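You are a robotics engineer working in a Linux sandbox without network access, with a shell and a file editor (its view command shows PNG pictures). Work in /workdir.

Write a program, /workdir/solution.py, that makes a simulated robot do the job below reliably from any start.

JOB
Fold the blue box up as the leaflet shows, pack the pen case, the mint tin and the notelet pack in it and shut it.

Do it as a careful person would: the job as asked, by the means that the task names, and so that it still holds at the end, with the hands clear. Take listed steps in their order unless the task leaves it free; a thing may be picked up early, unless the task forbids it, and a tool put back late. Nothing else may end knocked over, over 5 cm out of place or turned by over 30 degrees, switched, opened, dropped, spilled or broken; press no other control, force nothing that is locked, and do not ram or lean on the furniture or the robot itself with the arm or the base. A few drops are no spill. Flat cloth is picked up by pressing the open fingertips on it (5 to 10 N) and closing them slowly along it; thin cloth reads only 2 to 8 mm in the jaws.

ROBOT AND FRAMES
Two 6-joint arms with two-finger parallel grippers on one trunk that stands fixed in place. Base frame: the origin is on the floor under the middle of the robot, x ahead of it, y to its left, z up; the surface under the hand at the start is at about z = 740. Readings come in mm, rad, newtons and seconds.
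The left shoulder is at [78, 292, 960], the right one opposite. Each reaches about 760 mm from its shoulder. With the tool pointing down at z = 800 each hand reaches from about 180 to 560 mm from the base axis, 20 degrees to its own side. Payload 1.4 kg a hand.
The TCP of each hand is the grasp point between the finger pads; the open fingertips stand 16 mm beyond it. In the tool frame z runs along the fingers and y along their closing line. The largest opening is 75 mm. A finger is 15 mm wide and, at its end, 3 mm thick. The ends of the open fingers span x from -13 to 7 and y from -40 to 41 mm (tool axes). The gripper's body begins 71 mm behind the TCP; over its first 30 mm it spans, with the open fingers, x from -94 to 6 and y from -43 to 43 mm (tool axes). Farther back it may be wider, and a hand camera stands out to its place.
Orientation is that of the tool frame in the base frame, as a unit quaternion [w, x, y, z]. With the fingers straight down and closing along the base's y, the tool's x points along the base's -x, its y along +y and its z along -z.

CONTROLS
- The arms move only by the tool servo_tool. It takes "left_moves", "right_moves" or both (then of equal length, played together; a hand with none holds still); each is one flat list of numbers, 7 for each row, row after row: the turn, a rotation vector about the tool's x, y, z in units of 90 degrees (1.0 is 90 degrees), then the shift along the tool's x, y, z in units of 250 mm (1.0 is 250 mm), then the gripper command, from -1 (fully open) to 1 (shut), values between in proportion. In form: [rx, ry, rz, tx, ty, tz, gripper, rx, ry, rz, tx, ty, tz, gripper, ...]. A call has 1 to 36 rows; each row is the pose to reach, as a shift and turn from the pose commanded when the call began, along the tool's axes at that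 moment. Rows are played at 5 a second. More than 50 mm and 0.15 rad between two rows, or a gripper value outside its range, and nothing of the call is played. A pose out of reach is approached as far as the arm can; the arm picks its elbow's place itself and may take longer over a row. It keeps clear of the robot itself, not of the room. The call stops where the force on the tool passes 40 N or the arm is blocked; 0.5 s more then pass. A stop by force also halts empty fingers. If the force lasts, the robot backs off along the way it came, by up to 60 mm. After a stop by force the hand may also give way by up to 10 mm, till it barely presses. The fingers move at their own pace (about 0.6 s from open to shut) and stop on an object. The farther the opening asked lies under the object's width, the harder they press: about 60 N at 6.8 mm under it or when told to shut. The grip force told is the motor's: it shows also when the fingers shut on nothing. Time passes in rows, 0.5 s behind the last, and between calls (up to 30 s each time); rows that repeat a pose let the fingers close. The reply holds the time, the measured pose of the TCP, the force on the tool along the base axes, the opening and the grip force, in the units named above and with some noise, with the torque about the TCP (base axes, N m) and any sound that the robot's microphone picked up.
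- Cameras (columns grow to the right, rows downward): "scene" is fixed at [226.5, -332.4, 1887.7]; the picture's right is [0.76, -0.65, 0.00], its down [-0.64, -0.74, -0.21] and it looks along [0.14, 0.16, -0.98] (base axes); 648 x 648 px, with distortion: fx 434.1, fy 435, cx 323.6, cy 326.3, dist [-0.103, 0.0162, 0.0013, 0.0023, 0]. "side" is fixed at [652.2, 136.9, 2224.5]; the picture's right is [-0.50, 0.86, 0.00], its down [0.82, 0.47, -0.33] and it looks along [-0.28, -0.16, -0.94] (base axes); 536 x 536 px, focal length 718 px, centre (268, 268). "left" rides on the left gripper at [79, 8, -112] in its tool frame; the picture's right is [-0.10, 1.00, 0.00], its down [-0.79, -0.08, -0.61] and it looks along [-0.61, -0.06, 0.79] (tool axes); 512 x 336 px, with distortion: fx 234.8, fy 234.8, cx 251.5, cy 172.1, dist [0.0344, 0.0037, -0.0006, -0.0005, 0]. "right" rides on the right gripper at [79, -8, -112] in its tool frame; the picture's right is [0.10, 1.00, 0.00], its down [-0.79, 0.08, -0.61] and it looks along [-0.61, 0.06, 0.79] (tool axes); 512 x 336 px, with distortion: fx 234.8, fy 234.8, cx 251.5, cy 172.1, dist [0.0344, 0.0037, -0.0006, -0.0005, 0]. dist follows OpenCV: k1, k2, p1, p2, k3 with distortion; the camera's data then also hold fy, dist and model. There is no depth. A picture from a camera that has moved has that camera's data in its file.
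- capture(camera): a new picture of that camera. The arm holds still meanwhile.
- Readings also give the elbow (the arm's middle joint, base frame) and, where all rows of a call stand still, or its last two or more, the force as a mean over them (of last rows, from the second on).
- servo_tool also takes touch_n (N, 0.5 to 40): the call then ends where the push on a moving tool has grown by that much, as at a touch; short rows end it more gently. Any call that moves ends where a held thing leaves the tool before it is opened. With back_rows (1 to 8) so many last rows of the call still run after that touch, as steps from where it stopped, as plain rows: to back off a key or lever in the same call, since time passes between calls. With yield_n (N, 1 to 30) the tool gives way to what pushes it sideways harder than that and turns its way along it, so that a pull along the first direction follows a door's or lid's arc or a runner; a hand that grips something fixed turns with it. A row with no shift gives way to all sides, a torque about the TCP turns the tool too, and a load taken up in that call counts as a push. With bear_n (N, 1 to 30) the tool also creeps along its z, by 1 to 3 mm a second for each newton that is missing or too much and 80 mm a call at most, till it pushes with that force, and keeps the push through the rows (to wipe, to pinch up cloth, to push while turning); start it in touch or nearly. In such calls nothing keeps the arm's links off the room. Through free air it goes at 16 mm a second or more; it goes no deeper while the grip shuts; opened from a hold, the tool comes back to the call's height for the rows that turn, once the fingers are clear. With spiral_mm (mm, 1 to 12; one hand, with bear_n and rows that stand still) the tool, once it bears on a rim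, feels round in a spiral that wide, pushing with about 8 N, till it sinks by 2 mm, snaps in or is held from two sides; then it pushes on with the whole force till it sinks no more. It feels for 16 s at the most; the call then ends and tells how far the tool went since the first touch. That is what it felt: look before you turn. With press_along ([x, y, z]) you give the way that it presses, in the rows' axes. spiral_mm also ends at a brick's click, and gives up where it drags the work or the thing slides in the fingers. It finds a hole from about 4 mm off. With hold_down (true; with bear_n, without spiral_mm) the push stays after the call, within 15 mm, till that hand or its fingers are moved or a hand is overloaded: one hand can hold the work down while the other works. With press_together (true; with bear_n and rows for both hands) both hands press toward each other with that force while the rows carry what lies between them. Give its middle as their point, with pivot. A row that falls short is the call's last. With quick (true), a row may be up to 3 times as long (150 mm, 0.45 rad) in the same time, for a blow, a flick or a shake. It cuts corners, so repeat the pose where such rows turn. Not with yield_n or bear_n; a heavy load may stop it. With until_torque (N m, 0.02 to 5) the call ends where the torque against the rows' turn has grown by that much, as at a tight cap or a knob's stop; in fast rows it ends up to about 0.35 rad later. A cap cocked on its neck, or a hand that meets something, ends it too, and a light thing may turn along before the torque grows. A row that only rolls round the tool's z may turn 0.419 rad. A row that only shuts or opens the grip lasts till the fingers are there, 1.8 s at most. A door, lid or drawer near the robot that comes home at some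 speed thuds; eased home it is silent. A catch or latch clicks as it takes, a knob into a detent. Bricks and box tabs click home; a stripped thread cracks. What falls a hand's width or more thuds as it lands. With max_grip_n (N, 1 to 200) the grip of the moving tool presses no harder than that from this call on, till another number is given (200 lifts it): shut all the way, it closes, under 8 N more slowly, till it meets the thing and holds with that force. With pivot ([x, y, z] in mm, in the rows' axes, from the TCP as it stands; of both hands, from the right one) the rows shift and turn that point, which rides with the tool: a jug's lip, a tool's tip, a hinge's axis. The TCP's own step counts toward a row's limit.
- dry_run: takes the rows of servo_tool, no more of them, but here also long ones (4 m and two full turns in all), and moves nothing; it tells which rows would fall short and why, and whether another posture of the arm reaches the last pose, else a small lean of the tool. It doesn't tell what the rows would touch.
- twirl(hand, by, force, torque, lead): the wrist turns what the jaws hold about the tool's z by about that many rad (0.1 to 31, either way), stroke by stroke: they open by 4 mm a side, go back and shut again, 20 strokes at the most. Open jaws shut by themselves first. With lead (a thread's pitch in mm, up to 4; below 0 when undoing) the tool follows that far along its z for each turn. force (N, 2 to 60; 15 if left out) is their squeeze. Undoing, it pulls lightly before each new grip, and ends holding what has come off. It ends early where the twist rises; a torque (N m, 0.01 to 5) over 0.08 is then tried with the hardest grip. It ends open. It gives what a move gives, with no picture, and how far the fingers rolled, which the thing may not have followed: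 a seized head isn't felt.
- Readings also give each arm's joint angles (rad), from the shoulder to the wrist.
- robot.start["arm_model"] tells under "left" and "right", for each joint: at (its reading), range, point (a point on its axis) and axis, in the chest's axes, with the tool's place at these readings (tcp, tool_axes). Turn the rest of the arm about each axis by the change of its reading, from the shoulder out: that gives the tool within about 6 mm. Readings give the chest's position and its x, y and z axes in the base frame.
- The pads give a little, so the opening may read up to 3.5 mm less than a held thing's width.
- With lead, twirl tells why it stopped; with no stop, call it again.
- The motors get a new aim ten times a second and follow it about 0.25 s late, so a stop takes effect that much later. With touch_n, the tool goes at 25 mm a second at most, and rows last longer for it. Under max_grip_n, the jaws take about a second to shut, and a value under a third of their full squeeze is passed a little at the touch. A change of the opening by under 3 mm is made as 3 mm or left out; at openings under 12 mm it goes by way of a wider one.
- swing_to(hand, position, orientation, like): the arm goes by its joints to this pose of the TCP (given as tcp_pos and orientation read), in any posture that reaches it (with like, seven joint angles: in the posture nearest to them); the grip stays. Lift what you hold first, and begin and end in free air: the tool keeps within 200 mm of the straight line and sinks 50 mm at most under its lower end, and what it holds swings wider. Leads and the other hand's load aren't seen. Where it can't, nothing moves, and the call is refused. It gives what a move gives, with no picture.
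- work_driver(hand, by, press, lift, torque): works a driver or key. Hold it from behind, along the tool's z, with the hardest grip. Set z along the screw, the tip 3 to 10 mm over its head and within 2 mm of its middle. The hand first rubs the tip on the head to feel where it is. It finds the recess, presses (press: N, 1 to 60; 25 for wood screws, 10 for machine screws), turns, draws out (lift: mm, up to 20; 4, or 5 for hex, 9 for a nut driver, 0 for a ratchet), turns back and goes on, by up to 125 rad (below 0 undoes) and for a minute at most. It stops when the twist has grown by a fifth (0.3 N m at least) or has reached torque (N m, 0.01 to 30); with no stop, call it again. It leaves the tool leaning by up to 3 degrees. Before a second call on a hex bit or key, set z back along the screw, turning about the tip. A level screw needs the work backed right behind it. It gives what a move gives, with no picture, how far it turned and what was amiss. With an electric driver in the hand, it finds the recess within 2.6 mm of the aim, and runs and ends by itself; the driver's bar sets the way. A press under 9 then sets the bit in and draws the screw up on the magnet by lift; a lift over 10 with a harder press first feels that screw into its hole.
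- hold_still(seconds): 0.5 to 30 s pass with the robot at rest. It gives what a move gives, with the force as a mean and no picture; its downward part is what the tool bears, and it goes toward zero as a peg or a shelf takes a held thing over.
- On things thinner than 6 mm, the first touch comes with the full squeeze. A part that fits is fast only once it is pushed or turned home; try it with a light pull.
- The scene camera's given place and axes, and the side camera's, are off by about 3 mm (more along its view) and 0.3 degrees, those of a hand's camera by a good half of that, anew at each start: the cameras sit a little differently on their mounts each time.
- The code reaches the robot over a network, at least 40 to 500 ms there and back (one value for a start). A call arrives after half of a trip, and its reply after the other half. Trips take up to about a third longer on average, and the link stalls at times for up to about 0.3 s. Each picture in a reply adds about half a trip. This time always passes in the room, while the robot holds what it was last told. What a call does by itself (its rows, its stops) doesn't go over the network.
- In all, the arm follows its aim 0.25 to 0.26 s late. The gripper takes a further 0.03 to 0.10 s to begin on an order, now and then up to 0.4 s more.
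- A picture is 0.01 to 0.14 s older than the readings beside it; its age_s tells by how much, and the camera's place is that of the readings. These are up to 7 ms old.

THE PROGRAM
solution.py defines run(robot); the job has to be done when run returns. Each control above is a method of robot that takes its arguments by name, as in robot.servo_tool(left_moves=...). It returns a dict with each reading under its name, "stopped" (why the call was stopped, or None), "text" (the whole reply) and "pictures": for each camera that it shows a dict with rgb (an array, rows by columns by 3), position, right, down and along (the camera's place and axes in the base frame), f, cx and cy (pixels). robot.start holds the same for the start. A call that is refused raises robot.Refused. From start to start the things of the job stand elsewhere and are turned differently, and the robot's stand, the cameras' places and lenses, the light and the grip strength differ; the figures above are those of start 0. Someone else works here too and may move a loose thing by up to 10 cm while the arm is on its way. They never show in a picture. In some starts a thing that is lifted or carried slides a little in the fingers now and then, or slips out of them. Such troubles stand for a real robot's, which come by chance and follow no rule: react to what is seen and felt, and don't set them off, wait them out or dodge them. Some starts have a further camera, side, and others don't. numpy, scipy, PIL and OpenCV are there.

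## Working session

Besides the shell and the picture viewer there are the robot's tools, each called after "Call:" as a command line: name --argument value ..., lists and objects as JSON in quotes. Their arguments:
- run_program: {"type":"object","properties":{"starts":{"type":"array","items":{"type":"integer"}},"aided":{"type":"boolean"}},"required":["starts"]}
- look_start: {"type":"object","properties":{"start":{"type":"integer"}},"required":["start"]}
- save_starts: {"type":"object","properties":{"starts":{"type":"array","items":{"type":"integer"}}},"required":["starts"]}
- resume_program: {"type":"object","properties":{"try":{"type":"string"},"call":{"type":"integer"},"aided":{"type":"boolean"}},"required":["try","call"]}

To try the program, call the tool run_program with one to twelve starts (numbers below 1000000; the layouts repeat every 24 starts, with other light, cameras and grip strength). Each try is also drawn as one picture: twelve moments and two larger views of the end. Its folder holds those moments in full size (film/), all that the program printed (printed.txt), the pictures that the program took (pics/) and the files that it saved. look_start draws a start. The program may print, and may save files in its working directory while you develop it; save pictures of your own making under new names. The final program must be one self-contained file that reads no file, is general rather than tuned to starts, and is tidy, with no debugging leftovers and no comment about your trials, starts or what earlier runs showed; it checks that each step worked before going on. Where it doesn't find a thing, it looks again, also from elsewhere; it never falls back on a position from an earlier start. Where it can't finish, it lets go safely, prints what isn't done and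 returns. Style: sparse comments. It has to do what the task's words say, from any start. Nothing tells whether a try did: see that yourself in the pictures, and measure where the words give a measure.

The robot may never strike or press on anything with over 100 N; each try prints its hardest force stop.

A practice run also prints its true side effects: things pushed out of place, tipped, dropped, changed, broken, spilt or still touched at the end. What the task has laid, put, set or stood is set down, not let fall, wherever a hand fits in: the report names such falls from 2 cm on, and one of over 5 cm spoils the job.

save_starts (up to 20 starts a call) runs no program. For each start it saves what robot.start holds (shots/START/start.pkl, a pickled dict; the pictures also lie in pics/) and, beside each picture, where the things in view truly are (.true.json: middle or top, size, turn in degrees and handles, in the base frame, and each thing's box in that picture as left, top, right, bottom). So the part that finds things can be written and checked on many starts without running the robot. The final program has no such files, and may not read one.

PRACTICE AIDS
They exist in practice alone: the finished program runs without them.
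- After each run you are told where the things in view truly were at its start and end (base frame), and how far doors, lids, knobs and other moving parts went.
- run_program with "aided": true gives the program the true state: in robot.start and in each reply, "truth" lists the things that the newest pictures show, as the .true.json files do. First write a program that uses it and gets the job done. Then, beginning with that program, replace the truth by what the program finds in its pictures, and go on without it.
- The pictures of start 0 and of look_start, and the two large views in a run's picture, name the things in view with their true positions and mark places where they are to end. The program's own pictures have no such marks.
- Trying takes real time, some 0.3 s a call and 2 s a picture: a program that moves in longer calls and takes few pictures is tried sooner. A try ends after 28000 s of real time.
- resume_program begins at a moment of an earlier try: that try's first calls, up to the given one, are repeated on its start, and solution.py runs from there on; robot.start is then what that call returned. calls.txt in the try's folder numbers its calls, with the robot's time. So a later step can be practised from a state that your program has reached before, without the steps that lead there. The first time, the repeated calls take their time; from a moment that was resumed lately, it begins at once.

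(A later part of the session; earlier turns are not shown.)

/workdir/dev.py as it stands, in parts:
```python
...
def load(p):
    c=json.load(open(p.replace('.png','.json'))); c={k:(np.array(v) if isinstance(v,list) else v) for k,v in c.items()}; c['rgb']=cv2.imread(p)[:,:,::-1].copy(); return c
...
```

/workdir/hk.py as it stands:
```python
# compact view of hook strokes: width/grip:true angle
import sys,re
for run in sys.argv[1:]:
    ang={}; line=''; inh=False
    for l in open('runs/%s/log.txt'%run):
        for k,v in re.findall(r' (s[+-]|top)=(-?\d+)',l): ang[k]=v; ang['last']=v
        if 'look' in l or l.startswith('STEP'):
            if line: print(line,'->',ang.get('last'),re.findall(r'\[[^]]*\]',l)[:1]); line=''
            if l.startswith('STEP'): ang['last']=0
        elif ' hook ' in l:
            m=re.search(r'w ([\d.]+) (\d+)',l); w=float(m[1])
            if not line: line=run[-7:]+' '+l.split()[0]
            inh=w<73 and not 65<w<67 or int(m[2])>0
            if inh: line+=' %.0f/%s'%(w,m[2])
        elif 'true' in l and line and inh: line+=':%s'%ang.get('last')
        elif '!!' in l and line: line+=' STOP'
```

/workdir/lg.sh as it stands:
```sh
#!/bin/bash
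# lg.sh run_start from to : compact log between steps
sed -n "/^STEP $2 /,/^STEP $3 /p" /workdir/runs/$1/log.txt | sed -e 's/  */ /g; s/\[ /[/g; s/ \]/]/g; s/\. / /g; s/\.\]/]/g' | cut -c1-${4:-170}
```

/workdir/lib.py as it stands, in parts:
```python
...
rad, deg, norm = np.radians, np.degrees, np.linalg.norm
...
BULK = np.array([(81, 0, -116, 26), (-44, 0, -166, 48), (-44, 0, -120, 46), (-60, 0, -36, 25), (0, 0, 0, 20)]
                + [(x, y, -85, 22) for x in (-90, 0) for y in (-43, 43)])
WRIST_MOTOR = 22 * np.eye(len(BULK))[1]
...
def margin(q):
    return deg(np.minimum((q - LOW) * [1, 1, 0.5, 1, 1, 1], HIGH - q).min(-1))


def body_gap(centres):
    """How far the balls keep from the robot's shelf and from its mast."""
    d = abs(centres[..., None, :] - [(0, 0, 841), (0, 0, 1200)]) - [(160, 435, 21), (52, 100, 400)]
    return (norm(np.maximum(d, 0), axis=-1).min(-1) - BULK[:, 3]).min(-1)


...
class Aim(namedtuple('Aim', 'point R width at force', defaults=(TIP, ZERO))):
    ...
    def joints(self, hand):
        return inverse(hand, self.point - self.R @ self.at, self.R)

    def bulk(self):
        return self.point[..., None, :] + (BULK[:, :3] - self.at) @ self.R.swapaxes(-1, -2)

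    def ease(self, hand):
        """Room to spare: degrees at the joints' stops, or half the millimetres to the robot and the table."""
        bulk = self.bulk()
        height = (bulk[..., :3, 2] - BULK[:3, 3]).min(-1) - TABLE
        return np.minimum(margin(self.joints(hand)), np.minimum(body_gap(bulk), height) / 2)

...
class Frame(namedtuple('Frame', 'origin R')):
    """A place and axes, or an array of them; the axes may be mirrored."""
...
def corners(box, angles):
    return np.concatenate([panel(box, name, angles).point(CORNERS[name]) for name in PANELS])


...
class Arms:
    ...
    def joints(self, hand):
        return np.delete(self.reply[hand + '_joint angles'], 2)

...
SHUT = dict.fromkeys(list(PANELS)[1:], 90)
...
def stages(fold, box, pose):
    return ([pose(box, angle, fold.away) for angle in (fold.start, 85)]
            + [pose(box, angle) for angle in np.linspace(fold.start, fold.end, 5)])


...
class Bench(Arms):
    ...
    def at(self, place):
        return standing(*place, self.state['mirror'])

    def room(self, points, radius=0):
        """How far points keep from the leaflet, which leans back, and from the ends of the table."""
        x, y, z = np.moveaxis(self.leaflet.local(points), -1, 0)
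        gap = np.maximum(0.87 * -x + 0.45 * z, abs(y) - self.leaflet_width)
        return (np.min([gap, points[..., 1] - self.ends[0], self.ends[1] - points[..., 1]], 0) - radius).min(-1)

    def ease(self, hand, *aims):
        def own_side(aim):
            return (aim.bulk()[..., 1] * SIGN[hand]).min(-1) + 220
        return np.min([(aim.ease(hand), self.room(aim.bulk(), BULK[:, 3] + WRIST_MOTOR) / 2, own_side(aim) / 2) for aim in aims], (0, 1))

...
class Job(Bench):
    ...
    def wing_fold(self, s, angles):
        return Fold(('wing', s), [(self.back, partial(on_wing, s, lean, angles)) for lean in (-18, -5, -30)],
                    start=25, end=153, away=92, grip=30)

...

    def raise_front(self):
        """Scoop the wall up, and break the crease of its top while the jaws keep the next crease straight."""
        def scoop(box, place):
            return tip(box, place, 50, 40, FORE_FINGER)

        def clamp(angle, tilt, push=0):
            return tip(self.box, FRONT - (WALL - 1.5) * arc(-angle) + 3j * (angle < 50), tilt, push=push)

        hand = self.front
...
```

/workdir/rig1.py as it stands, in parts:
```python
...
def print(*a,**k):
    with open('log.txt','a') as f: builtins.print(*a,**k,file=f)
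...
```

```bash
cd /workdir && ./lg.sh 062_start10 4 5 150 | head -9; echo; ./lg.sh 062_start17 2 3 150 | head -12; echo; ./lg.sh 062_start8 4 5 150 | head -12; echo; ./lg.sh 062_start8 15 17 170 | sed -n '8,30p'; grep -h plan runs/062_start8/log.txt
```

```text
STEP 4 set the notelet pack aside call 43 t 66 real 157
 item 45 notelet pack left 0 [184.5 62.3] 17.5 e 13.7 true [189.0, 62.0, 749.0] 16.0 0
 46 pick l at [210.6 219.5 32.8] lag [-1.3 1.3 0.1] F [3 1 2] w 74.9 0
 47 pick l at [212 219 16.8] lag [0.1 0.8 8.1] F [2 3 7] w 74.9 0
FAILED 47 the fingers do not get round the notelet pack ['make_room', 'pick']
 true 49 [388.4 163.4 182.1]
 54 rise l at [175.3 232 125.6] lag [3.2 -0.3 -3.8] F [0 -1 -2] w 74.9 0
 look 0.97 60 [388.6 163.4 182.1] err [1.1 -2.8 -0.3]
 item 61 notelet pack scene 0 [197.4 67.3] 15.9 e 28.2 true [189.0, 62.0, 749.0] 16.0 0

STEP 2 set the pen case aside call 40 t 76 real 161
 item 42 pen case right 0 [435 -249.4] 139.7 e 2.4 true [435.0, -248.0, 750.0] 139.0 0
 43 pick r at [136.9 437.6 31.2] lag [-2.6 0.9 2.2] F [-1 0 2] w 65.1 0
 44 pick r at [140.5 436.6 15.2] lag [1.1 -0.1 10.2] F [3 -2 5] w 65.1 0
FAILED 44 the fingers do not get round the pen case ['make_room', 'pick']
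 true 46 [430.8 209 198.2]
 look 0.98 56 [431 209 198.2] err [-1.2 1.5 0.1]
 item 57 pen case scene 0 [472.2 -328.7] 139.2 e 2.2 true [473.0, -331.0, 750.0] 139.0 0
 item 59 pen case right 0 [473.2 -332.4] 139.4 e 3.3 true [473.0, -331.0, 750.0] 139.0 0
 60 pick r at [126.8 529 34.9] lag [-2.3 1.6 5.9] F [-1 0 0] w 65.1 0
 61 pick r at [130.1 528.4 5.3] lag [0.9 1 0.3] F [0 -1 1] w 65.1 0
 62 pinch r at [131.6 527.9 3.7] lag [2.4 0.5 -1.3] F [1 0 1] w 38.6 32

STEP 4 set the notelet pack aside call 55 t 93 real 196
 item 57 notelet pack left 0 [305 257.5] 135.0 e 1.2 true [306.0, 255.0, 749.0] 135.0 0
 58 pick l at [102.8 -299.8 30] lag [-2.3 1.2 1] F [0 0 2] w 75.0 0
 59 pick l at [103.6 -300.9 17.4] lag [-1.5 0.1 12.4] F [1 1 15] w 74.8 0
FAILED 59 the fingers do not get round the notelet pack ['make_room', 'pick']
 true 61 [350.7 -58 169]
 look 0.97 71 [350.7 -58.2 169] err [0.2 1.7 0]
 item 72 notelet pack scene 0 [331.5 313.1] 141.3 e 2.9 true [330.0, 311.0, 749.0] 140.0 0
STEP 5 fold a side up call 72 t 114 real 251

 look 0.80 378 [391.8 102.6 180.1] err [1.2 2.3 -0.3]
 381 raise_back l at [7.8 -98.9 21.2] lag [-0.6 -2.4 -1.3] F [1 1 1] w 8.7 55
 382 raise_back r at [-19.4 298.3 65.3] lag [0.3 1.1 -2.1] F [-5 2 -1] w 74.6 0
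 383 raise_back l at [8.8 -93.4 20.6] lag [0.3 -2.8 -1.4] F [1 -1 5] w 8.7 54
 384 raise_back r at [-22.9 34.8 202.7] lag [-1.9 5.8 -0.4] F [6 6 -2] w 47.3 0
 true 387 [394.3 105.1 180] lid=17 s-=89
 388 raise_back r at [-17.1 335.8 159.2] lag [0.6 0.2 -4.9] F [0 -1 -1] w 47.2 0
 look 0.85 391 [394.2 105 180] err [0.7 1.1 -0.1] back=39 lid=5
STEP 16 fold a wing in call 391 t 594 real 1464
 392 hold_tray l at [10.4 -91.9 20.9] lag [1.3 -2.6 -1.1] F [6 -3 8] w 8.7 55
 393 drag l at [-12.6 -83.6 21] lag [1 -1.6 -1] F [2 0 2] w 8.7 54
 look 0.85 396 [390.8 99.4 162.9] err [0 2.1 -0.6]
 398 straddle l at [7.2 -90.3 31.5] lag [-2.5 0 1.5] F [0 0 2] w 35.8 0
 399 straddle l at [10.7 -90.3 22.4] lag [1.1 -0 0.4] F [-1 0 1] w 35.8 0
 400 pinch l at [10.2 -90.3 22.4] lag [0.5 -0 0.4] F [0 0 1] w 8.8 54
 401 hold_tray l at [11.4 -90.6 21.3] lag [1.8 -0.3 -0.7] F [-2 0 7] w 8.8 55
FAILED 401 no hand reaches it ['fold_wing', 'crease', 'choose']
 true 403 [390.6 99 162.6] inner=93
 look 0.95 413 [390.4 98.9 162.6] err [1.4 2.8 0.1]
 look 0.85 416 [390.4 99 162.6] err [0.2 2.8 -0.2] s-=89(94)
 418 straddle l at [9.8 -91.6 31.9] lag [-0.5 -0.6 1.9] F [1 0 2] w 35.8 0
 419 straddle l at [11.2 -90.9 22.4] lag [0.9 0.1 0.4] F [4 0 1] w 35.8 0
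 420 pinch l at [11.7 -90.9 21.3] lag [1.4 0.1 -0.7] F [0 0 0] w 8.7 55
  plan [380   0 188] [390 100 162] edge 165.0 leaflet [549.1 -30.4] 233.3
```

```bash
cd /workdir && for d in runs/062_start*; do awk -v n=${d#runs/062_} '/^STEP/{s=$2} /passed its limit/{print n, s, $2, $6, $7, "| prev:", substr(p,1,90)} {p=$0; gsub(/  +/," ",p)}' $d/log.txt; done; python3 hk.py 062 | cut -c1-200 | head -40
```

```text
start17 5 80 3 (left | prev:  79 hook l at [ 85.3 -17.4 -0.1] lag [ 6.9 -6.2 -2.1] F [-4 -1 31] w 74.5 0
start17 5 91 3 (left | prev:  90 hook l at [ 84.3 -17.7 0.4] lag [ 6.9 -6.4 -1.6] F [-5 -1 29] w 74.5 0
start17 5 102 4 (left | prev:  101 hook l at [ 83.6 -16.3 0.2] lag [ 6. -5.2 -1.8] F [-4 -2 31] w 74.5 0
start17 5 114 7 (left | prev:  113 hook l at [ 87.1 -15.1 0.7] lag [ 9.4 -3.8 -1.3] F [ 2 -3 32] w 64.5 15
start17 6 226 6 (right | prev:  225 hook r at [-76.4 85.6 1.1] lag [ 0.6 2.3 -0.9] F [-5 -2 25] w 64.5 13
start19 6 167 4 (left | prev:  166 hook l at [ 81.9 -11.5 -1.6] lag [ 4.5 -6.4 -3.6] F [ 0 -3 30] w 74.5 0
start19 6 178 4 (left | prev:  177 hook l at [ 82.3 -13.8 -1.6] lag [ 5.1 -8.8 -3.6] F [-2 -1 30] w 74.8 0
start19 6 189 2 (left | prev:  188 hook l at [ 80. -14.1 -1.3] lag [ 3.3 -8.4 -3.3] F [-2 -2 29] w 74.8 0
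start21 6 179 7 (right | prev:  178 hook r at [-72.8 84.3 -5. ] lag [ 1.8 -0.9 -7. ] F [-5 -1 26] w 62.8 11
start23 5 79 4 (right | prev:  78 hook r at [89.4 18.9 -3.5] lag [ 5.5 5.5 -5.5] F [ 0 1 26] w 74.6 0
start23 5 90 3 (right | prev:  89 hook r at [87.8 19.8 -5.2] lag [ 5.5 7. -7.2] F [ 0 1 27] w 74.7 0
start40 5 79 7 (left | prev:  78 hook l at [73.9 93.5 -1.5] lag [ 1.4 4.3 -3.5] F [ 1 -1 28] w 68.2 11
start40 11 338 7 (right | prev:  337 hook r at [ 13.3 -124.9 2. ] lag [ 5.5 -3.6 -0. ] F [-1 -2 26] w 67.2 13
start44 6 135 7 (right | prev:  134 hook r at [ 81.3 -61.4 0.6] lag [ 2. 3.6 -1.4] F [ 4 3 28] w 66.5 8
start46 5 63 4 (left | prev:  62 hook l at [ 80.4 -11.8 0.1] lag [ 6.6 -5.2 -1.9] F [ 0 -1 31] w 74.7 0
start46 6 172 3 (left | prev:  171 hook l at [-92.2 -81.8 10.9] lag [ 3.7 -0.7 -2.1] F [-8 4 -2] w 65.4 0Traceback (most recent call last):
  File "/workdir/hk.py", line 5, in <module>
    for l in open('runs/%s/log.txt'%run):
             ~~~~^^^^^^^^^^^^^^^^^^^^^^^
FileNotFoundError: [Errno 2] No such file or directory: 'runs/062/log.txt'
```

```bash
cd /workdir && cat hk.py | head -30; python3 hk.py $(ls runs | grep '^062') | cut -c1-150 | head -90
```

```text
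# compact view of hook strokes: width/grip:true angle
import sys,re
for run in sys.argv[1:]:
    ang={}; line=''; inh=False
    for l in open('runs/%s/log.txt'%run):
        for k,v in re.findall(r' (s[+-]|top)=(-?\d+)',l): ang[k]=v; ang['last']=v
        if 'look' in l or l.startswith('STEP'):
            if line: print(line,'->',ang.get('last'),re.findall(r'\[[^]]*\]',l)[:1]); line=''
            if l.startswith('STEP'): ang['last']=0
        elif ' hook ' in l:
            m=re.search(r'w ([\d.]+) (\d+)',l); w=float(m[1])
            if not line: line=run[-7:]+' '+l.split()[0]
            inh=w<73 and not 65<w<67 or int(m[2])>0
            if inh: line+=' %.0f/%s'%(w,m[2])
        elif 'true' in l and line and inh: line+=':%s'%ang.get('last')
        elif '!!' in l and line: line+=' STOP'
start12 99 54/17 43/20 43/19:41 -> 19 ['[424.   92.  154.1]']
start12 111 48/12 37/21 37/18:64 -> 34 ['[426.6  90.6 153.9]']
start12 123 39/3 2/54 2/23:121:121 -> 71 ['[430.6  91.  153.7]']
start12 172 66/14 STOP 2/0 -> 17 ['[420.4  16.8 172.1]']
start12 184 44/15 39/19 39/19:59 -> 31 ['[417.6  16.4 171.5]']
start12 196 39/7 STOP 3/23 2/22:122:122 -> 72 ['[416.   21.6 171.2]']
start12 376 66/12 53/3 41/21:5 -> 88 ['[413.7  11.1 171.7]']
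start17 78 STOP 52/0 -> 0 ['[427.8 208.  198.6]']
start17 89 STOP 45/0 -> 0 ['[424.6 207.  198.7]']
start17 100 STOP 50/0 -> 0 ['[421.6 205.8 198.9]']
start17 111 64/15 STOP 31/0 -> 11 ['[419.  205.4 199.1]']
start17 123 46/7 42/19 38/20:52 -> 26 ['[416.2 204.2 199.4]']
start17 135 68/0 68/0 49/5 31/22 30/19:73 -> 40 ['[418.2 204.4 199.5]']
start17 147 46/1 3/35 2/25:119:119 -> 70 ['[420.6 205.  200.1]']
start17 211 64/13 STOP 0/8 -> 10 ['[400.4  11.4 176.7]']
start17 223 64/13 STOP 27/0 -> 10 ['[404.   11.4 176.8]']
start17 235 45/18 STOP 13/16 -> 41 ['[410.4   9.4 177.2]']
start17 247 14/2 STOP 2/24 -> 65 ['[400.8   4.2 178.2]']
start17 259 9/1 STOP 2/25 -> 68 ['[395.6   1.  178.7]']
start17 271 13/0 3/26 3/25:122:122 -> 71 ['[395.2  -0.2 178.8]']
start17 394 65/6 29/0 0/0:0 -> 0 ['[389.1  -3.6 178.4]']
start17 406 64/13 0/4 0/4:0 -> 0 ['[388.4  -5.6 178.5]']
start17 418 66/7 42/15 41/21:9 -> 2 ['[387.4 -14.4 179.1]']
start19 77 63/11 STOP 0/0 -> 10 ['[337.  -82.6 171.9]']
start19 89 62/12 STOP 0/14 -> 17 ['[328.4 -80.4 171.5]']
start19 101 61/10 STOP 20/8 -> 32 ['[310.  -78.2 173.1]']
start19 116 40/10 2/53 2/23:119:119 -> 70 ['[305.  -75.  173.3]']
start19 165 STOP 39/0 -> 0 ['[377.   11.2 176.3]']
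start19 176 STOP 47/0 -> 0 ['[373.4  11.4 176.7]']
start19 187 STOP 49/0 -> 1 ['[370.   11.8 177. ]']
start19 198 64/9 48/0 0/6:18 -> 18 ['[370.4  11.6 176.7]']
start19 210 44/20 39/16 33/19:62 -> 33 ['[371.6  11.  176.5]']
start19 222 46/3 2/53 2/23:110:110 -> 65 ['[388.  -14.2 175.6]']
start19 359 64/14 26/0 0/21:0 -> 0 ['[395.8   9.  174.7]']
start21 76 STOP 54/10 14/0 0/34:0 -> 0 ['[424.   56.6 160.3]']
start21 92 60/7 30/0 0/23:10 -> 10 ['[423.   56.8 160.2]']
start21 104 45/18 39/17 35/19:52 -> 26 ['[423.   57.  160.4]']
start21 116 40/18 32/17 2/24:119:119 -> 69 ['[425.   57.2 160.2]']
start21 164 65/13 STOP 0/37 -> 16 ['[407.2  13.4 175.6]']
start21 176 63/11 STOP 29/0 -> 24 ['[407.   14.  175.4]']
start21 188 45/7 36/14 30/18:71 -> 38 ['[400.4  13.8 174.8]']
start21 200 32/2 3/24 3/24:120:120 -> 70 ['[397.6  16.  175.3]']
start21 324 65/12 45/0 0/43:0 -> 0 ['[392.7  12.4 175.5]']
start21 336 64/11 46/9 40/20:5 -> 0 ['[386.9  -0.1 174.8]']
start23 77 STOP 50/0 -> 0 ['[438.4 -50.4 168.3]']
start23 88 STOP 52/0 -> 0 ['[436.6 -50.  168.5]']
start23 99 62/13 36/0 0/0:10 -> 10 ['[434.6 -50.  168.6]']
start23 111 64/11 43/18 43/18:43 -> 22 ['[441.4 -53.8 167.9]']
start23 123 44/5 38/16 31/18:67 -> 35 ['[442.6 -54.2 167.6]']
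start23 135 44/5 3/51 2/23:119:119 -> 69 ['[443.  -54.8 167.4]']
start23 209 65/15 STOP 3/0 -> 18 ['[403.8  13.6 176.2]']
start23 221 46/9 STOP 12/11 -> 39 ['[406.4  14.  176.4]']
start23 233 41/4 2/46 2/23:120:120 -> 71 ['[402.6  16.8 176.5]']
start23 357 66/10 31/0 0/41:0 -> 0 ['[394.6  15.9 176.6]']
start33 76 59/14 26/0 0/8:4 -> 4 ['[485.6 140.4 188.5]']
start33 88 61/12 26/0 0/41:11 -> 11 ['[481.8 140.2 189. ]']
start33 100 46/19 41/19 41/19:51 -> 26 ['[479.  140.8 190. ]']
start33 112 41/15 33/11 3/20:119:119 -> 70 ['[485.  139.  190.1]']
start33 172 64/14 STOP 0/42 -> 11 ['[403.    7.4 176.2]']
start33 184 46/9 42/20 41/18:52 -> 27 ['[400.4   6.  175.9]']
start33 196 45/8 34/19 33/19:73 -> 40 ['[396.8   5.8 175.9]']
start33 208 38/2 3/53 3/23:120:120 -> 71 ['[395.    7.6 176.2]']
start33 330 64/10 44/10 40/19:6 -> 0 ['[389.1   0.9 175.2]']
start40 76 68/11 STOP 32/0 -> 16 ['[447.8 132.8 148. ]']
start40 88 49/11 31/12 19/20:72 -> 31 ['[461.8 125.8 147.1]']
start40 100 46/10 2/50 3/25:120:120 -> 71 ['[460.  125.8 147. ]']
start40 151 63/13 STOP 0/15 -> 5 ['[399.   25.6 176.2]']
start40 163 61/12 STOP 0/38 -> 15 ['[392.6  24.  177.1]']
start40 175 59/6 STOP 16/17 -> 32 ['[381.4  27.2 177.1]']
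start40 187 41/7 4/15 3/21:119:119 -> 71 ['[377.6  25.4 177.2]']
start40 323 66/12 35/0 0/38:0 -> 0 ['[378.7   5.6 176.8]']
start40 335 67/13 STOP 21/0 -> 0 ['[378.    0.1 177. ]']
start44 60 67/14 46/0 0/21:19 -> 19 ['[261.4  13.6 179.1]']
start44 72 46/8 40/18 38/19:61 -> 33 ['[259.2  13.2 179.4]']
start44 84 47/4 10/0 2/22:120:120 -> 71 ['[258.2  12.2 178.8]']
start44 132 66/8 STOP 35/0 -> 18 ['[351.4   4.  168.8]']
start44 144 44/15 40/18 37/19:60 -> 31 ['[351.4   3.6 168.9]']
start44 156 47/4 3/13 2/23:119:119 -> 69 ['[357.4  -0.6 167.8]']
start44 280 65/13 43/0 0/0:0 -> 0 ['[358.9  -1.8 167.1]']
start46 61 STOP 38/0 -> 0 ['[406.  120.4 174.3]']
start46 72 56/15 37/0 0/41:10 -> 10 ['[412.  119.  173.6]']
start46 84 59/8 43/19 43/20:47 -> 23 ['[415.2 118.2 173.3]']
start46 96 43/14 39/20 34/19:65 -> 34 ['[417.4 116.2 172.7]']
start46 108 40/20 33/10 2/22:118:118 -> 69 ['[422.  116.4 172.5]']
start46 159 64/15 STOP 0/29 -> 13 ['[396.6  18.  176.4]']
start46 171 STOP -> 13 ['[383.6  18.4 179.1]']
start46 181 62/13 STOP 11/0 -> 18 ['[378.8  16.2 180. ]']
start46 193 44/18 40/17 40/20:59 -> 31 ['[376.4  16.6 180.3]']
start46 205 44/6 32/14 29/18:79 -> 43 ['[370.6  17.4 180.9]']
start46 217 41/3 2/48 2/22:121:121 -> 71 ['[366.8  16.4 180.8]']
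```

```bash
cd /workdir && ./lg.sh 062_start12 10 11 150 | head -24; echo; ./lg.sh 062_start44 12 14 150 | sed -n '5,40p'; for d in runs/062_start*; do n=${d#runs/}; echo "$n $(./lg.sh $n 12 13 200 | grep -E 'raise_front|true' | sed -n '4,12p' | grep -E ' w [0-9]\.|true' | sed 's/raise_front//; s/lag.*F/F/; s/true [0-9]* \[[^]]*\]//' | head -3 | tr '\n' '|' | cut -c1-210)"; done
```

```text
STEP 10 fold an ear in call 297 t 525 real 1202
 look 0.95 301 [414.2 24.7 171.2] err [3.2 -4 -0.6]
 303 straddle l at [-100.6 -125.1 24.5] lag [11.4 -0.4 -7.5] F [-1 0 -1] w 57.0 0
 304 straddle l at [-84.8 -133.1 8.5] lag [27.2 -8.5 -15.5] F [-6 1 1] w 57.0 0
 305 pinch l at [-87 -122.4 27] lag [-5.4 -2 3] F [5 -1 -1] w 0.0 42
FAILED 305 the fingers do not hold it ['fold_ear', 'crease', 'pinch', 'check_grip']
 true 308 [414.2 24.6 171.3] s-=70
 look 0.97 318 [414.6 22.4 171.4] err [-0.9 -2 -0.1] s+=85(89)
 look 0.94 321 [414.6 22.4 171.4] err [-1.5 -0.9 -0.2] s+=85(89)
 323 hold_down r at [10.4 121.1 13.7] lag [-1.3 -0 2.7] F [-1 0 2] w 0.0 31
 324 hold_down r at [11.6 124.3 3.1] lag [-0.1 3.2 0.1] F [1 1 16] w 0.0 32
 look 0.96 328 [414.6 22.3 171.4] err [2.4 -5 -0.8]
 330 straddle l at [-90 -128 16.1] lag [22 -4.9 -15.9] F [7 -3 1] w 55.9 0
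 331 straddle l at [-74.4 -131.6 0.8] lag [37.5 -8.6 -23.2] F [5 -1 4] w 55.9 0
 332 pinch l at [-86.1 -115.2 27.6] lag [-4.8 3.8 3.6] F [-1 0 -2] w 0.0 30
FAILED 332 the fingers do not hold it ['fold_ear', 'crease', 'pinch', 'check_grip']
 true 335 [413.4 22.6 171.8]
 look 0.97 345 [413.9 20.6 171.9] err [-0.8 -1.7 -0.1] s+=85(89)
 look 0.95 348 [413.8 20.6 171.9] err [-1.1 -0.5 -0.1] s+=85(89)
 350 hold_down r at [10.3 119.5 15.1] lag [-0.9 -1.1 4.1] F [-1 0 0] w 0.0 8
 351 hold_down r at [12.7 121.5 3.4] lag [1.5 0.9 0.4] F [0 0 14] w 0.0 8
 look 0.86 354 [413.8 20.6 171.9] err [-0.9 -2.6 -0.1] s+=85(89)
 356 straddle l at [-108.4 -127.3 34.7] lag [-1.6 -1 2.7] F [-1 0 0] w 57.0 0
 357 straddle l at [-107.3 -126.9 24.9] lag [-0.5 -0.6 0.9] F [-1 -1 1] w 57.0 0

 look 0.93 301 [359 -1.8 167.2] err [-1.7 -2.5 -0.1]
 303 raise_front l at [10.1 -206.6 12.8] lag [-0.5 -1.4 0.8] F [1 0 2] w 39.9 0
 304 raise_front l at [7.8 -85.4 62.9] lag [-3.1 6.9 5.5] F [3 -4 2] w 40.2 0
 305 raise_front l at [7 -89 55.9] lag [-3.9 3 8.5] F [-3 0 5] w 23.8 0
 306 raise_front l at [7 -98 53.2] lag [-3.8 -4.4 5.4] F [-1 -1 2] w 12.2 0
 307 raise_front l at [7.8 -99.8 48.7] lag [-3 -6.1 1] F [2 -2 4] w 2.4 51
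 308 raise_front l at [8.5 -134.9 14.8] lag [-2.2 -2.3 -5.6] F [3 -3 11] w 2.4 52
 true 312 [359 -1.8 167.2] front=16 top=90
 313 raise_front l at [11.4 -126.6 25] lag [0.6 -0.1 -6.9] F [-1 1 -2] w 40.2 0
 314 raise_front l at [12.9 -128.1 104.3] lag [2.1 -1.6 -7.5] F [2 0 -3] w 40.2 0
STEP 13 fold the inner wall down call 314 t 555 real 1363
 look 0.91 317 [359.2 -1.8 167.1] err [-0.6 0.7 -0.1] front=28 top=52
 319 roll_front l at [11.9 -176.1 21.9] lag [1.4 0.4 -0.1] F [3 1 1] w 43.4 0
 320 roll_front l at [10.9 -92.6 28.1] lag [0.4 0.9 0.1] F [-1 -4 0] w 43.4 0
 !! 321 ['stopped in row 14 (left hand): the held thing left the tool; the commanded pose is now the measured one']
 !! 322 ["right hand out of reach, approached as far as the arm can: row 4 (row 4: the arm would meet the robot's body; short by 11.0 mm and 0.035 rad
 322 roll_front l at [12.3 -86.1 28.6] lag [1.7 7.5 20.6] F [1 -5 9] w 30.4 3
FAILED 322 it does not roll over ['roll_front']
 true 325 [359.2 -2 166.9] front=91 top=98 inner=34 s+=90 e+-=92 s-=90 e--=92
 look 0.96 335 [359.3 -5 167] err [0.1 -0.2 -0.4] front=51 top=57(52) inner=22(12) e+-=89
 look 0.89 339 [359.2 -5 166.9] err [-2.3 0.2 0.2] front=51(57) inner=22(18) s+=85 s-=87 e--=88
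 341 hold_down r at [11.5 55.7 15.4] lag [-0.6 0.4 4.4] F [-2 -2 -1] w 0.0 30
 342 hold_down r at [14 61.4 0.3] lag [1.9 6 -2.7] F [2 1 24] w 0.0 30
 look 0.92 346 [359.4 -5 167] err [0.3 1.1 -0.2] front=51(56) inner=22(18)
 348 roll_front l at [9.2 -177.6 22.6] lag [-0.1 -0.5 0.6] F [3 2 3] w 44.1 0
 349 roll_front l at [14.7 -92.2 25.4] lag [5 2 -2.6] F [0 -4 -2] w 44.1 0
 !! 350 ['stopped in row 18 (left hand): the held thing left the tool; the commanded pose is now the measured one']
 351 roll_front l at [14.3 -89.5 7] lag [4.6 4.7 -1] F [-1 -3 6] w 27.3 2
 352 roll_front l at [13.5 -86.2 9.2] lag [3.8 3.2 -1.8] F [1 0 0] w 8.8 36
 353 roll_front l at [13.4 -87.3 8.3] lag [3.7 2.1 3.3] F [0 1 16] w 8.8 35
 354 roll_front l at [12.2 -88.1 9.2] lag [2.5 1.3 0.2] F [-1 1 4] w 8.8 35
 355 roll_front l at [12.8 -87.3 13.7] lag [3.1 2.1 -4.3] F [0 0 -1] w 24.5 0
 356 roll_front l at [12.4 -86.8 13.8] lag [2.8 2.6 0.8] F [0 -1 1] w 8.8 52
 !! 357 ['heard: click, click']
 357 roll_front l at [12.7 -87.3 10.2] lag [3 2.1 5.2] F [1 1 14] w 9.4 10
 358 roll_front l at [11.8 -87.4 10.9] lag [2.1 2 1.9] F [-2 1 1] w 9.1 10
062_start10 
062_start12  403  l at [7.3 -101.8 49.6] F [2 -2 4] w 2.7 54| 404  l at [6.6 -136.1 17.7] F [3 -2 11] w 2.7 54|  front=16 top=87 inner=12|
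062_start17  445  l at [10.5 -103.8 48.5] F [0 0 5] w 2.7 42| 446  l at [11 -139.6 11.5] F [0 -3 7] w 2.4 41|  front=7 top=101 inner=6|
062_start19  386  l at [6.6 -97.9 47.9] F [3 -2 2] w 2.4 42| 387  l at [6.5 -132.2 19.2] F [1 -1 12] w 2.7 44|  front=17 top=86 inner=11|
062_start21  363  l at [12.8 -104.7 48.7] F [1 -3 2] w 2.3 52| 364  l at [15.3 -138.4 7.4] F [3 -5 7] w 2.5 54|  front=6 top=91|
062_start23  384  l at [13.1 -98.4 48.7] F [1 -1 3] w 2.5 51| 385  l at [13.1 -135.6 13.4] F [0 -2 9] w 2.4 50|  front=11 top=98 inner=6|
062_start33  357  r at [10.5 -103.1 49.6] F [0 -1 4] w 2.7 51| 358  r at [10.7 -136.3 19.5] F [-1 -1 11] w 2.7 51|  front=17 top=85|
062_start40  363  r at [7.1 -94.6 48.4] F [1 -2 3] w 2.6 49| 364  r at [7.3 -132.7 14.4] F [0 -1 9] w 2.6 50|  front=12 top=102 inner=2|
062_start44  307  l at [7.8 -99.8 48.7] F [2 -2 4] w 2.4 51| 308  l at [8.5 -134.9 14.8] F [3 -3 11] w 2.4 52|  front=16 top=90|
062_start46  377  l at [5.6 -97.7 47.6] F [1 -1 2] w 2.4 52| 378  l at [5.5 -132 20.5] F [1 -1 10] w 2.4 53|  front=23 top=82|
062_start7  320  l at [7.1 -98.2 47.9] F [1 -1 4] w 2.4 60| 321  l at [8 -136.5 11.3] F [2 -2 9] w 2.4 60|  front=6 top=106 inner=1|
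062_start8  334  l at [9.6 -105 48.3] F [2 -1 2] w 2.2 49| 335  l at [9.8 -140.3 14.7] F [2 -3 8] w 2.2 49|  front=15 top=92 inner=8|
```

```bash
cd /workdir && grep -h "out of reach" runs/*/log.txt runs/*/printed.txt | sed 's/^ *!! [0-9]* //' | cut -c1-260 | awk '{k=$0; gsub(/[0-9.]+/,"N",k); if(c[k]++<2) print}' | head -20; grep -h plan runs/062_start12/log.txt runs/062_start44/log.txt; grep -n "^32[123]" runs/062_start44/calls.txt | cut -c1-300
```

```text
!! ["left hand out of reach, approached as far as the arm can: row 6 (row 6: the arm would meet the robot's body; short by 9.0 mm and 0.0 rad)"]
!! ["left hand out of reach, approached as far as the arm can: row 1 (row 1: the arm would meet the robot's body; short by 24.0 mm and 0.0 rad)"]
!! ["right hand out of reach, approached as far as the arm can: row 4 (row 4: the arm would meet the robot's body; short by 5.0 mm and 0.0 rad)"]
!! ["right hand out of reach, approached as far as the arm can: row 5 (row 5: the arm would meet the robot's body; short by 3.0 mm and 0.07 rad)"]
['right hand out of reach, approached as far as the arm can: row 4 (row 4: the arm would meet the other arm; short by 3.0 mm and 0.0 rad)']
['right hand out of reach, approached as far as the arm can: row 6 (row 6: the arm would meet the other arm; short by 5.0 mm and 0.0 rad)']
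["right hand out of reach, approached as far as the arm can: row 3 (row 3: the arm would meet the robot's body; short by 4.0 mm and 0.0 rad)"]
["right hand out of reach, approached as far as the arm can: row 1 (row 1: the arm would meet the robot's body; short by 33.0 mm and 0.017 rad)"]
['right hand out of reach, approached as far as the arm can: row 8 (row 8: the arm would meet the other arm; short by 6.0 mm and 0.052 rad)', 'the right forearm leant on something, up to 5 N']
['right hand out of reach, approached as far as the arm can: row 2 (row 2: the arm would meet the other arm; short by 25.0 mm and 0.0 rad)', 'stopped in row 3 (right hand): the arm was blocked (hand on something outside); the commanded pose is now the measured
['left hand out of reach, approached as far as the arm can: row 1 (row 1: the arm would meet the other arm; short by 15.0 mm and 0.07 rad)']
['right hand out of reach, approached as far as the arm can: row 17 (row 17: joint 4 at its end (1 is at the shoulder); short by 14.0 mm and 0.052 rad)']
FAILED 346 a pose is out of reach ['fold_side', 'lift_side', 'hook', 'go', 'move', 'move']
FAILED 417 a pose is out of reach ['fold_side', 'lift_side', 'hook', 'go', 'move', 'move']
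['right hand out of reach, approached as far as the arm can: row 16 (row 16: the arm would meet the other arm; short by 9.0 mm and 0.017 rad)', 'head pan, tilt: [-0.201, 1.049]']
['left hand out of reach, approached as far as the arm can: row 2 (row 2: joint 4 at its end (1 is at the shoulder); short by 16.0 mm and 0.07 rad)']
["left hand out of reach, approached as far as the arm can: row 5 (row 5: the arm would meet the robot's body; short by 10.0 mm and 0.035 rad)"]
["left hand out of reach, approached as far as the arm can: row 12 (row 12: the arm would meet the robot's body; short by 24.0 mm and 0.07 rad)"]
right hand out of reach, approached as far as the arm can: row 6 (row 6: the arm can't take that pose from this posture; short by 8.0 mm and 0.017 rad)
!! ['left hand out of reach, approached as far as the arm can: row 2 (row 2: the arm would meet the other arm; short by 4.0 mm and 0.0 rad)']
  plan [410  10 172] [440 110 154] edge 310.0 leaflet [830.1 164.3] 249.5
  plan [360   0 168] [440 110 154] edge 155.0 leaflet [ 550.7 -297.6] 220.1
321:321 568.5 s servo_tool
322:322 570.1 s servo_tool
323:323 570.4 s capture
```

```bash
cd /workdir && cat > q5.py <<'E'
import pickle,numpy as np
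from lib import *
np.set_printoptions(precision=1,suppress=True,linewidth=200)
n,d=pickle.load(open('runs/062_start8/states.pkl','rb'))[16]
j=Job.__new__(Job); j.__dict__.update(pickle.loads(d)); j.items={k:Frame(*v) for k,v in j.items.items()}; j.leaflet=Frame(*j.leaflet)
print(j.leaflet.R[:,0])
for back in (36,39,42,46):
  tray = {**SHUT, 'back': back, 'lid': 5, 'flap': 0, ('wing', 1): 0, ('wing', -1): 0}
  for s in (1,-1):
    f=j.wing_fold(s,tray)
    print(back,s,[round(float(j.ease(h,*stages(f,j.at(j.turned),p))),1) for h,p in f.ways],end=' ')
  print()
tray['back']=39
f=j.wing_fold(1,tray); h,p=f.ways[0]
for a in stages(f,j.at(j.turned),p): print(deg(a.joints(h)),margin(a.joints(h)).round(),body_gap(a.bulk()).round(),j.room(a.bulk(),BULK[:,3]+WRIST_MOTOR).round())
for s in (1,-1):
  print('wing',s)
  for yaw in (140,150,160,170,180,190):
    row=[]
    for y in (60,110,150):
      for x in (370,400,430,460):
        b=j.at([x,y,yaw]); e=min(max(j.ease(h,*stages(f,b,p)) for h,p in f.ways) for f in [j.wing_fold(s,{**tray,'back':k}) for k in (37,44)])
        row.append('%3d/%3d'%(e,min(j.room(corners(b,tray))/2,99)))
      row.append('|')
    print(yaw,*row)
E
python3 q5.py; for d in runs/06[12]_start*; do echo -n "$(./lg.sh ${d#runs/} 15 16 | grep look | tail -1 | grep -o 'back=.*' | cut -c1-26) | "; done
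```

```text
[1.  0.1 0. ]
36 1 [-8.5, -19.5, -9.2] 36 -1 [11.5, 11.5, -6.9] 
39 1 [-1.2, -11.4, -7.5] 39 -1 [9.7, 12.5, -9.5] 
42 1 [4.0, -3.9, -5.3] 42 -1 [7.4, 13.5, -12.8] 
46 1 [0.1, 5.3, -8.6] 46 -1 [3.6, 14.9, -19.1] 
[ 78.4 -51.1 152.1  42.5 110.1 -58.6] -1.0 18.0 366.0
[ 43.1 -27.8 131.2  51.   78.2 -30.6] 22.0 92.0 365.0
[ 76.  -23.5 157.9   8.4 108.7 -60.6] 17.0 9.0 347.0
[ 63.4 -17.1 143.8  21.6  95.2 -39.1] 31.0 47.0 339.0
[ 48.9  -9.6 134.   29.5  79.7 -21.6] 40.0 63.0 328.0
[ 34.9  -1.9 129.4  32.9  64.6  -5.4] 46.0 74.0 275.0
[ 22.9   4.9 130.8  31.3  51.4  11.8] 44.0 79.0 243.0
wing 1
140 -24/ 13 -23/  0 -14/-12  -7/-25 | -24/ 10 -24/ -2 -24/-15 -15/-28 | -24/  8 -24/ -4 -24/-17 -15/-27 |
150 -11/ 13  -8/  0  -4/-11   6/-24 | -22/ 10 -11/ -2  -8/-14   6/-27 | -24/  8 -14/ -4  -8/-14   6/-16 |
160 -10/ 15   0/  2   0/-10   1/-22 | -10/ 12   1/  0   6/-13  12/-24 | -11/ 10   0/  0   8/ -3  18/ -6 |
170 -23/ 19 -12/  6  -1/ -6   0/-19 |  -4/ 16   0/  3   2/ -9  10/-15 |  -1/ 14  10/  8  12/  6  16/  0 |
180 -14/ 24 -14/ 11 -15/ -1 -15/-14 |  -7/ 21   1/  8   2/ -2  -5/ -6 |   3/ 21   8/ 16   6/  3  -1/ -9 |
190 -41/ 26 -38/ 13 -36/  0 -35/-12 | -19/ 23 -20/ 10 -23/ -2 -27/-15 |  -5/ 21 -10/  8 -24/ -4 -25/-17 |
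wing -1
140  14/ 13  18/  0  19/-12  24/-25 |  19/ 10  23/ -2  27/-15  31/-28 |  19/  8  24/ -4  32/-17  38/-27 |
150  13/ 13  18/  0  21/-11  19/-24 |  19/ 10  23/ -2  28/-14  28/-27 |  24/  8  29/ -4  33/-14  34/-16 |
160   9/ 15   6/  2   4/-10   3/-22 |  18/ 12  16/  0  14/-13  13/-24 |  26/ 10  23/  0  21/ -3  19/ -6 |
170  -7/ 19 -10/  6 -11/ -6 -13/-19 |   2/ 16   0/  3  -1/ -9  -8/-15 |  10/ 14   7/  8   6/  6  -7/  0 |
180 -25/ 24 -25/ 11 -26/ -1 -26/-14 | -13/ 21 -15/  8 -16/ -2 -17/ -6 |  -5/ 21 -10/ 16  -9/  3 -17/ -9 |
190 -31/ 26 -30/ 13 -31/  0 -39/-12 | -28/ 23 -27/ 10 -30/ -2 -38/-15 | -20/ 21 -22/  8 -27/ -4 -40/-17 |
 | back=41 | back=41 lid=6 | back=41 lid=5 | back=40 lid=5 | back=41 lid=6 s+=89(80) | back=41 lid=5 |  | back=40(52) lid=4(-4) | back=41(45) | back=41(47) lid=5(-0) | back=40 lid=4 |  | back=38 lid=5 | back=38 | back=39 lid=4 | back=39 lid=4 | back=39 | back=38 lid=4 | back=39 | back=38 lid=5 s-=89(95) | back=39 lid=4 | back=39 lid=4 | back=39 lid=5 | 
```

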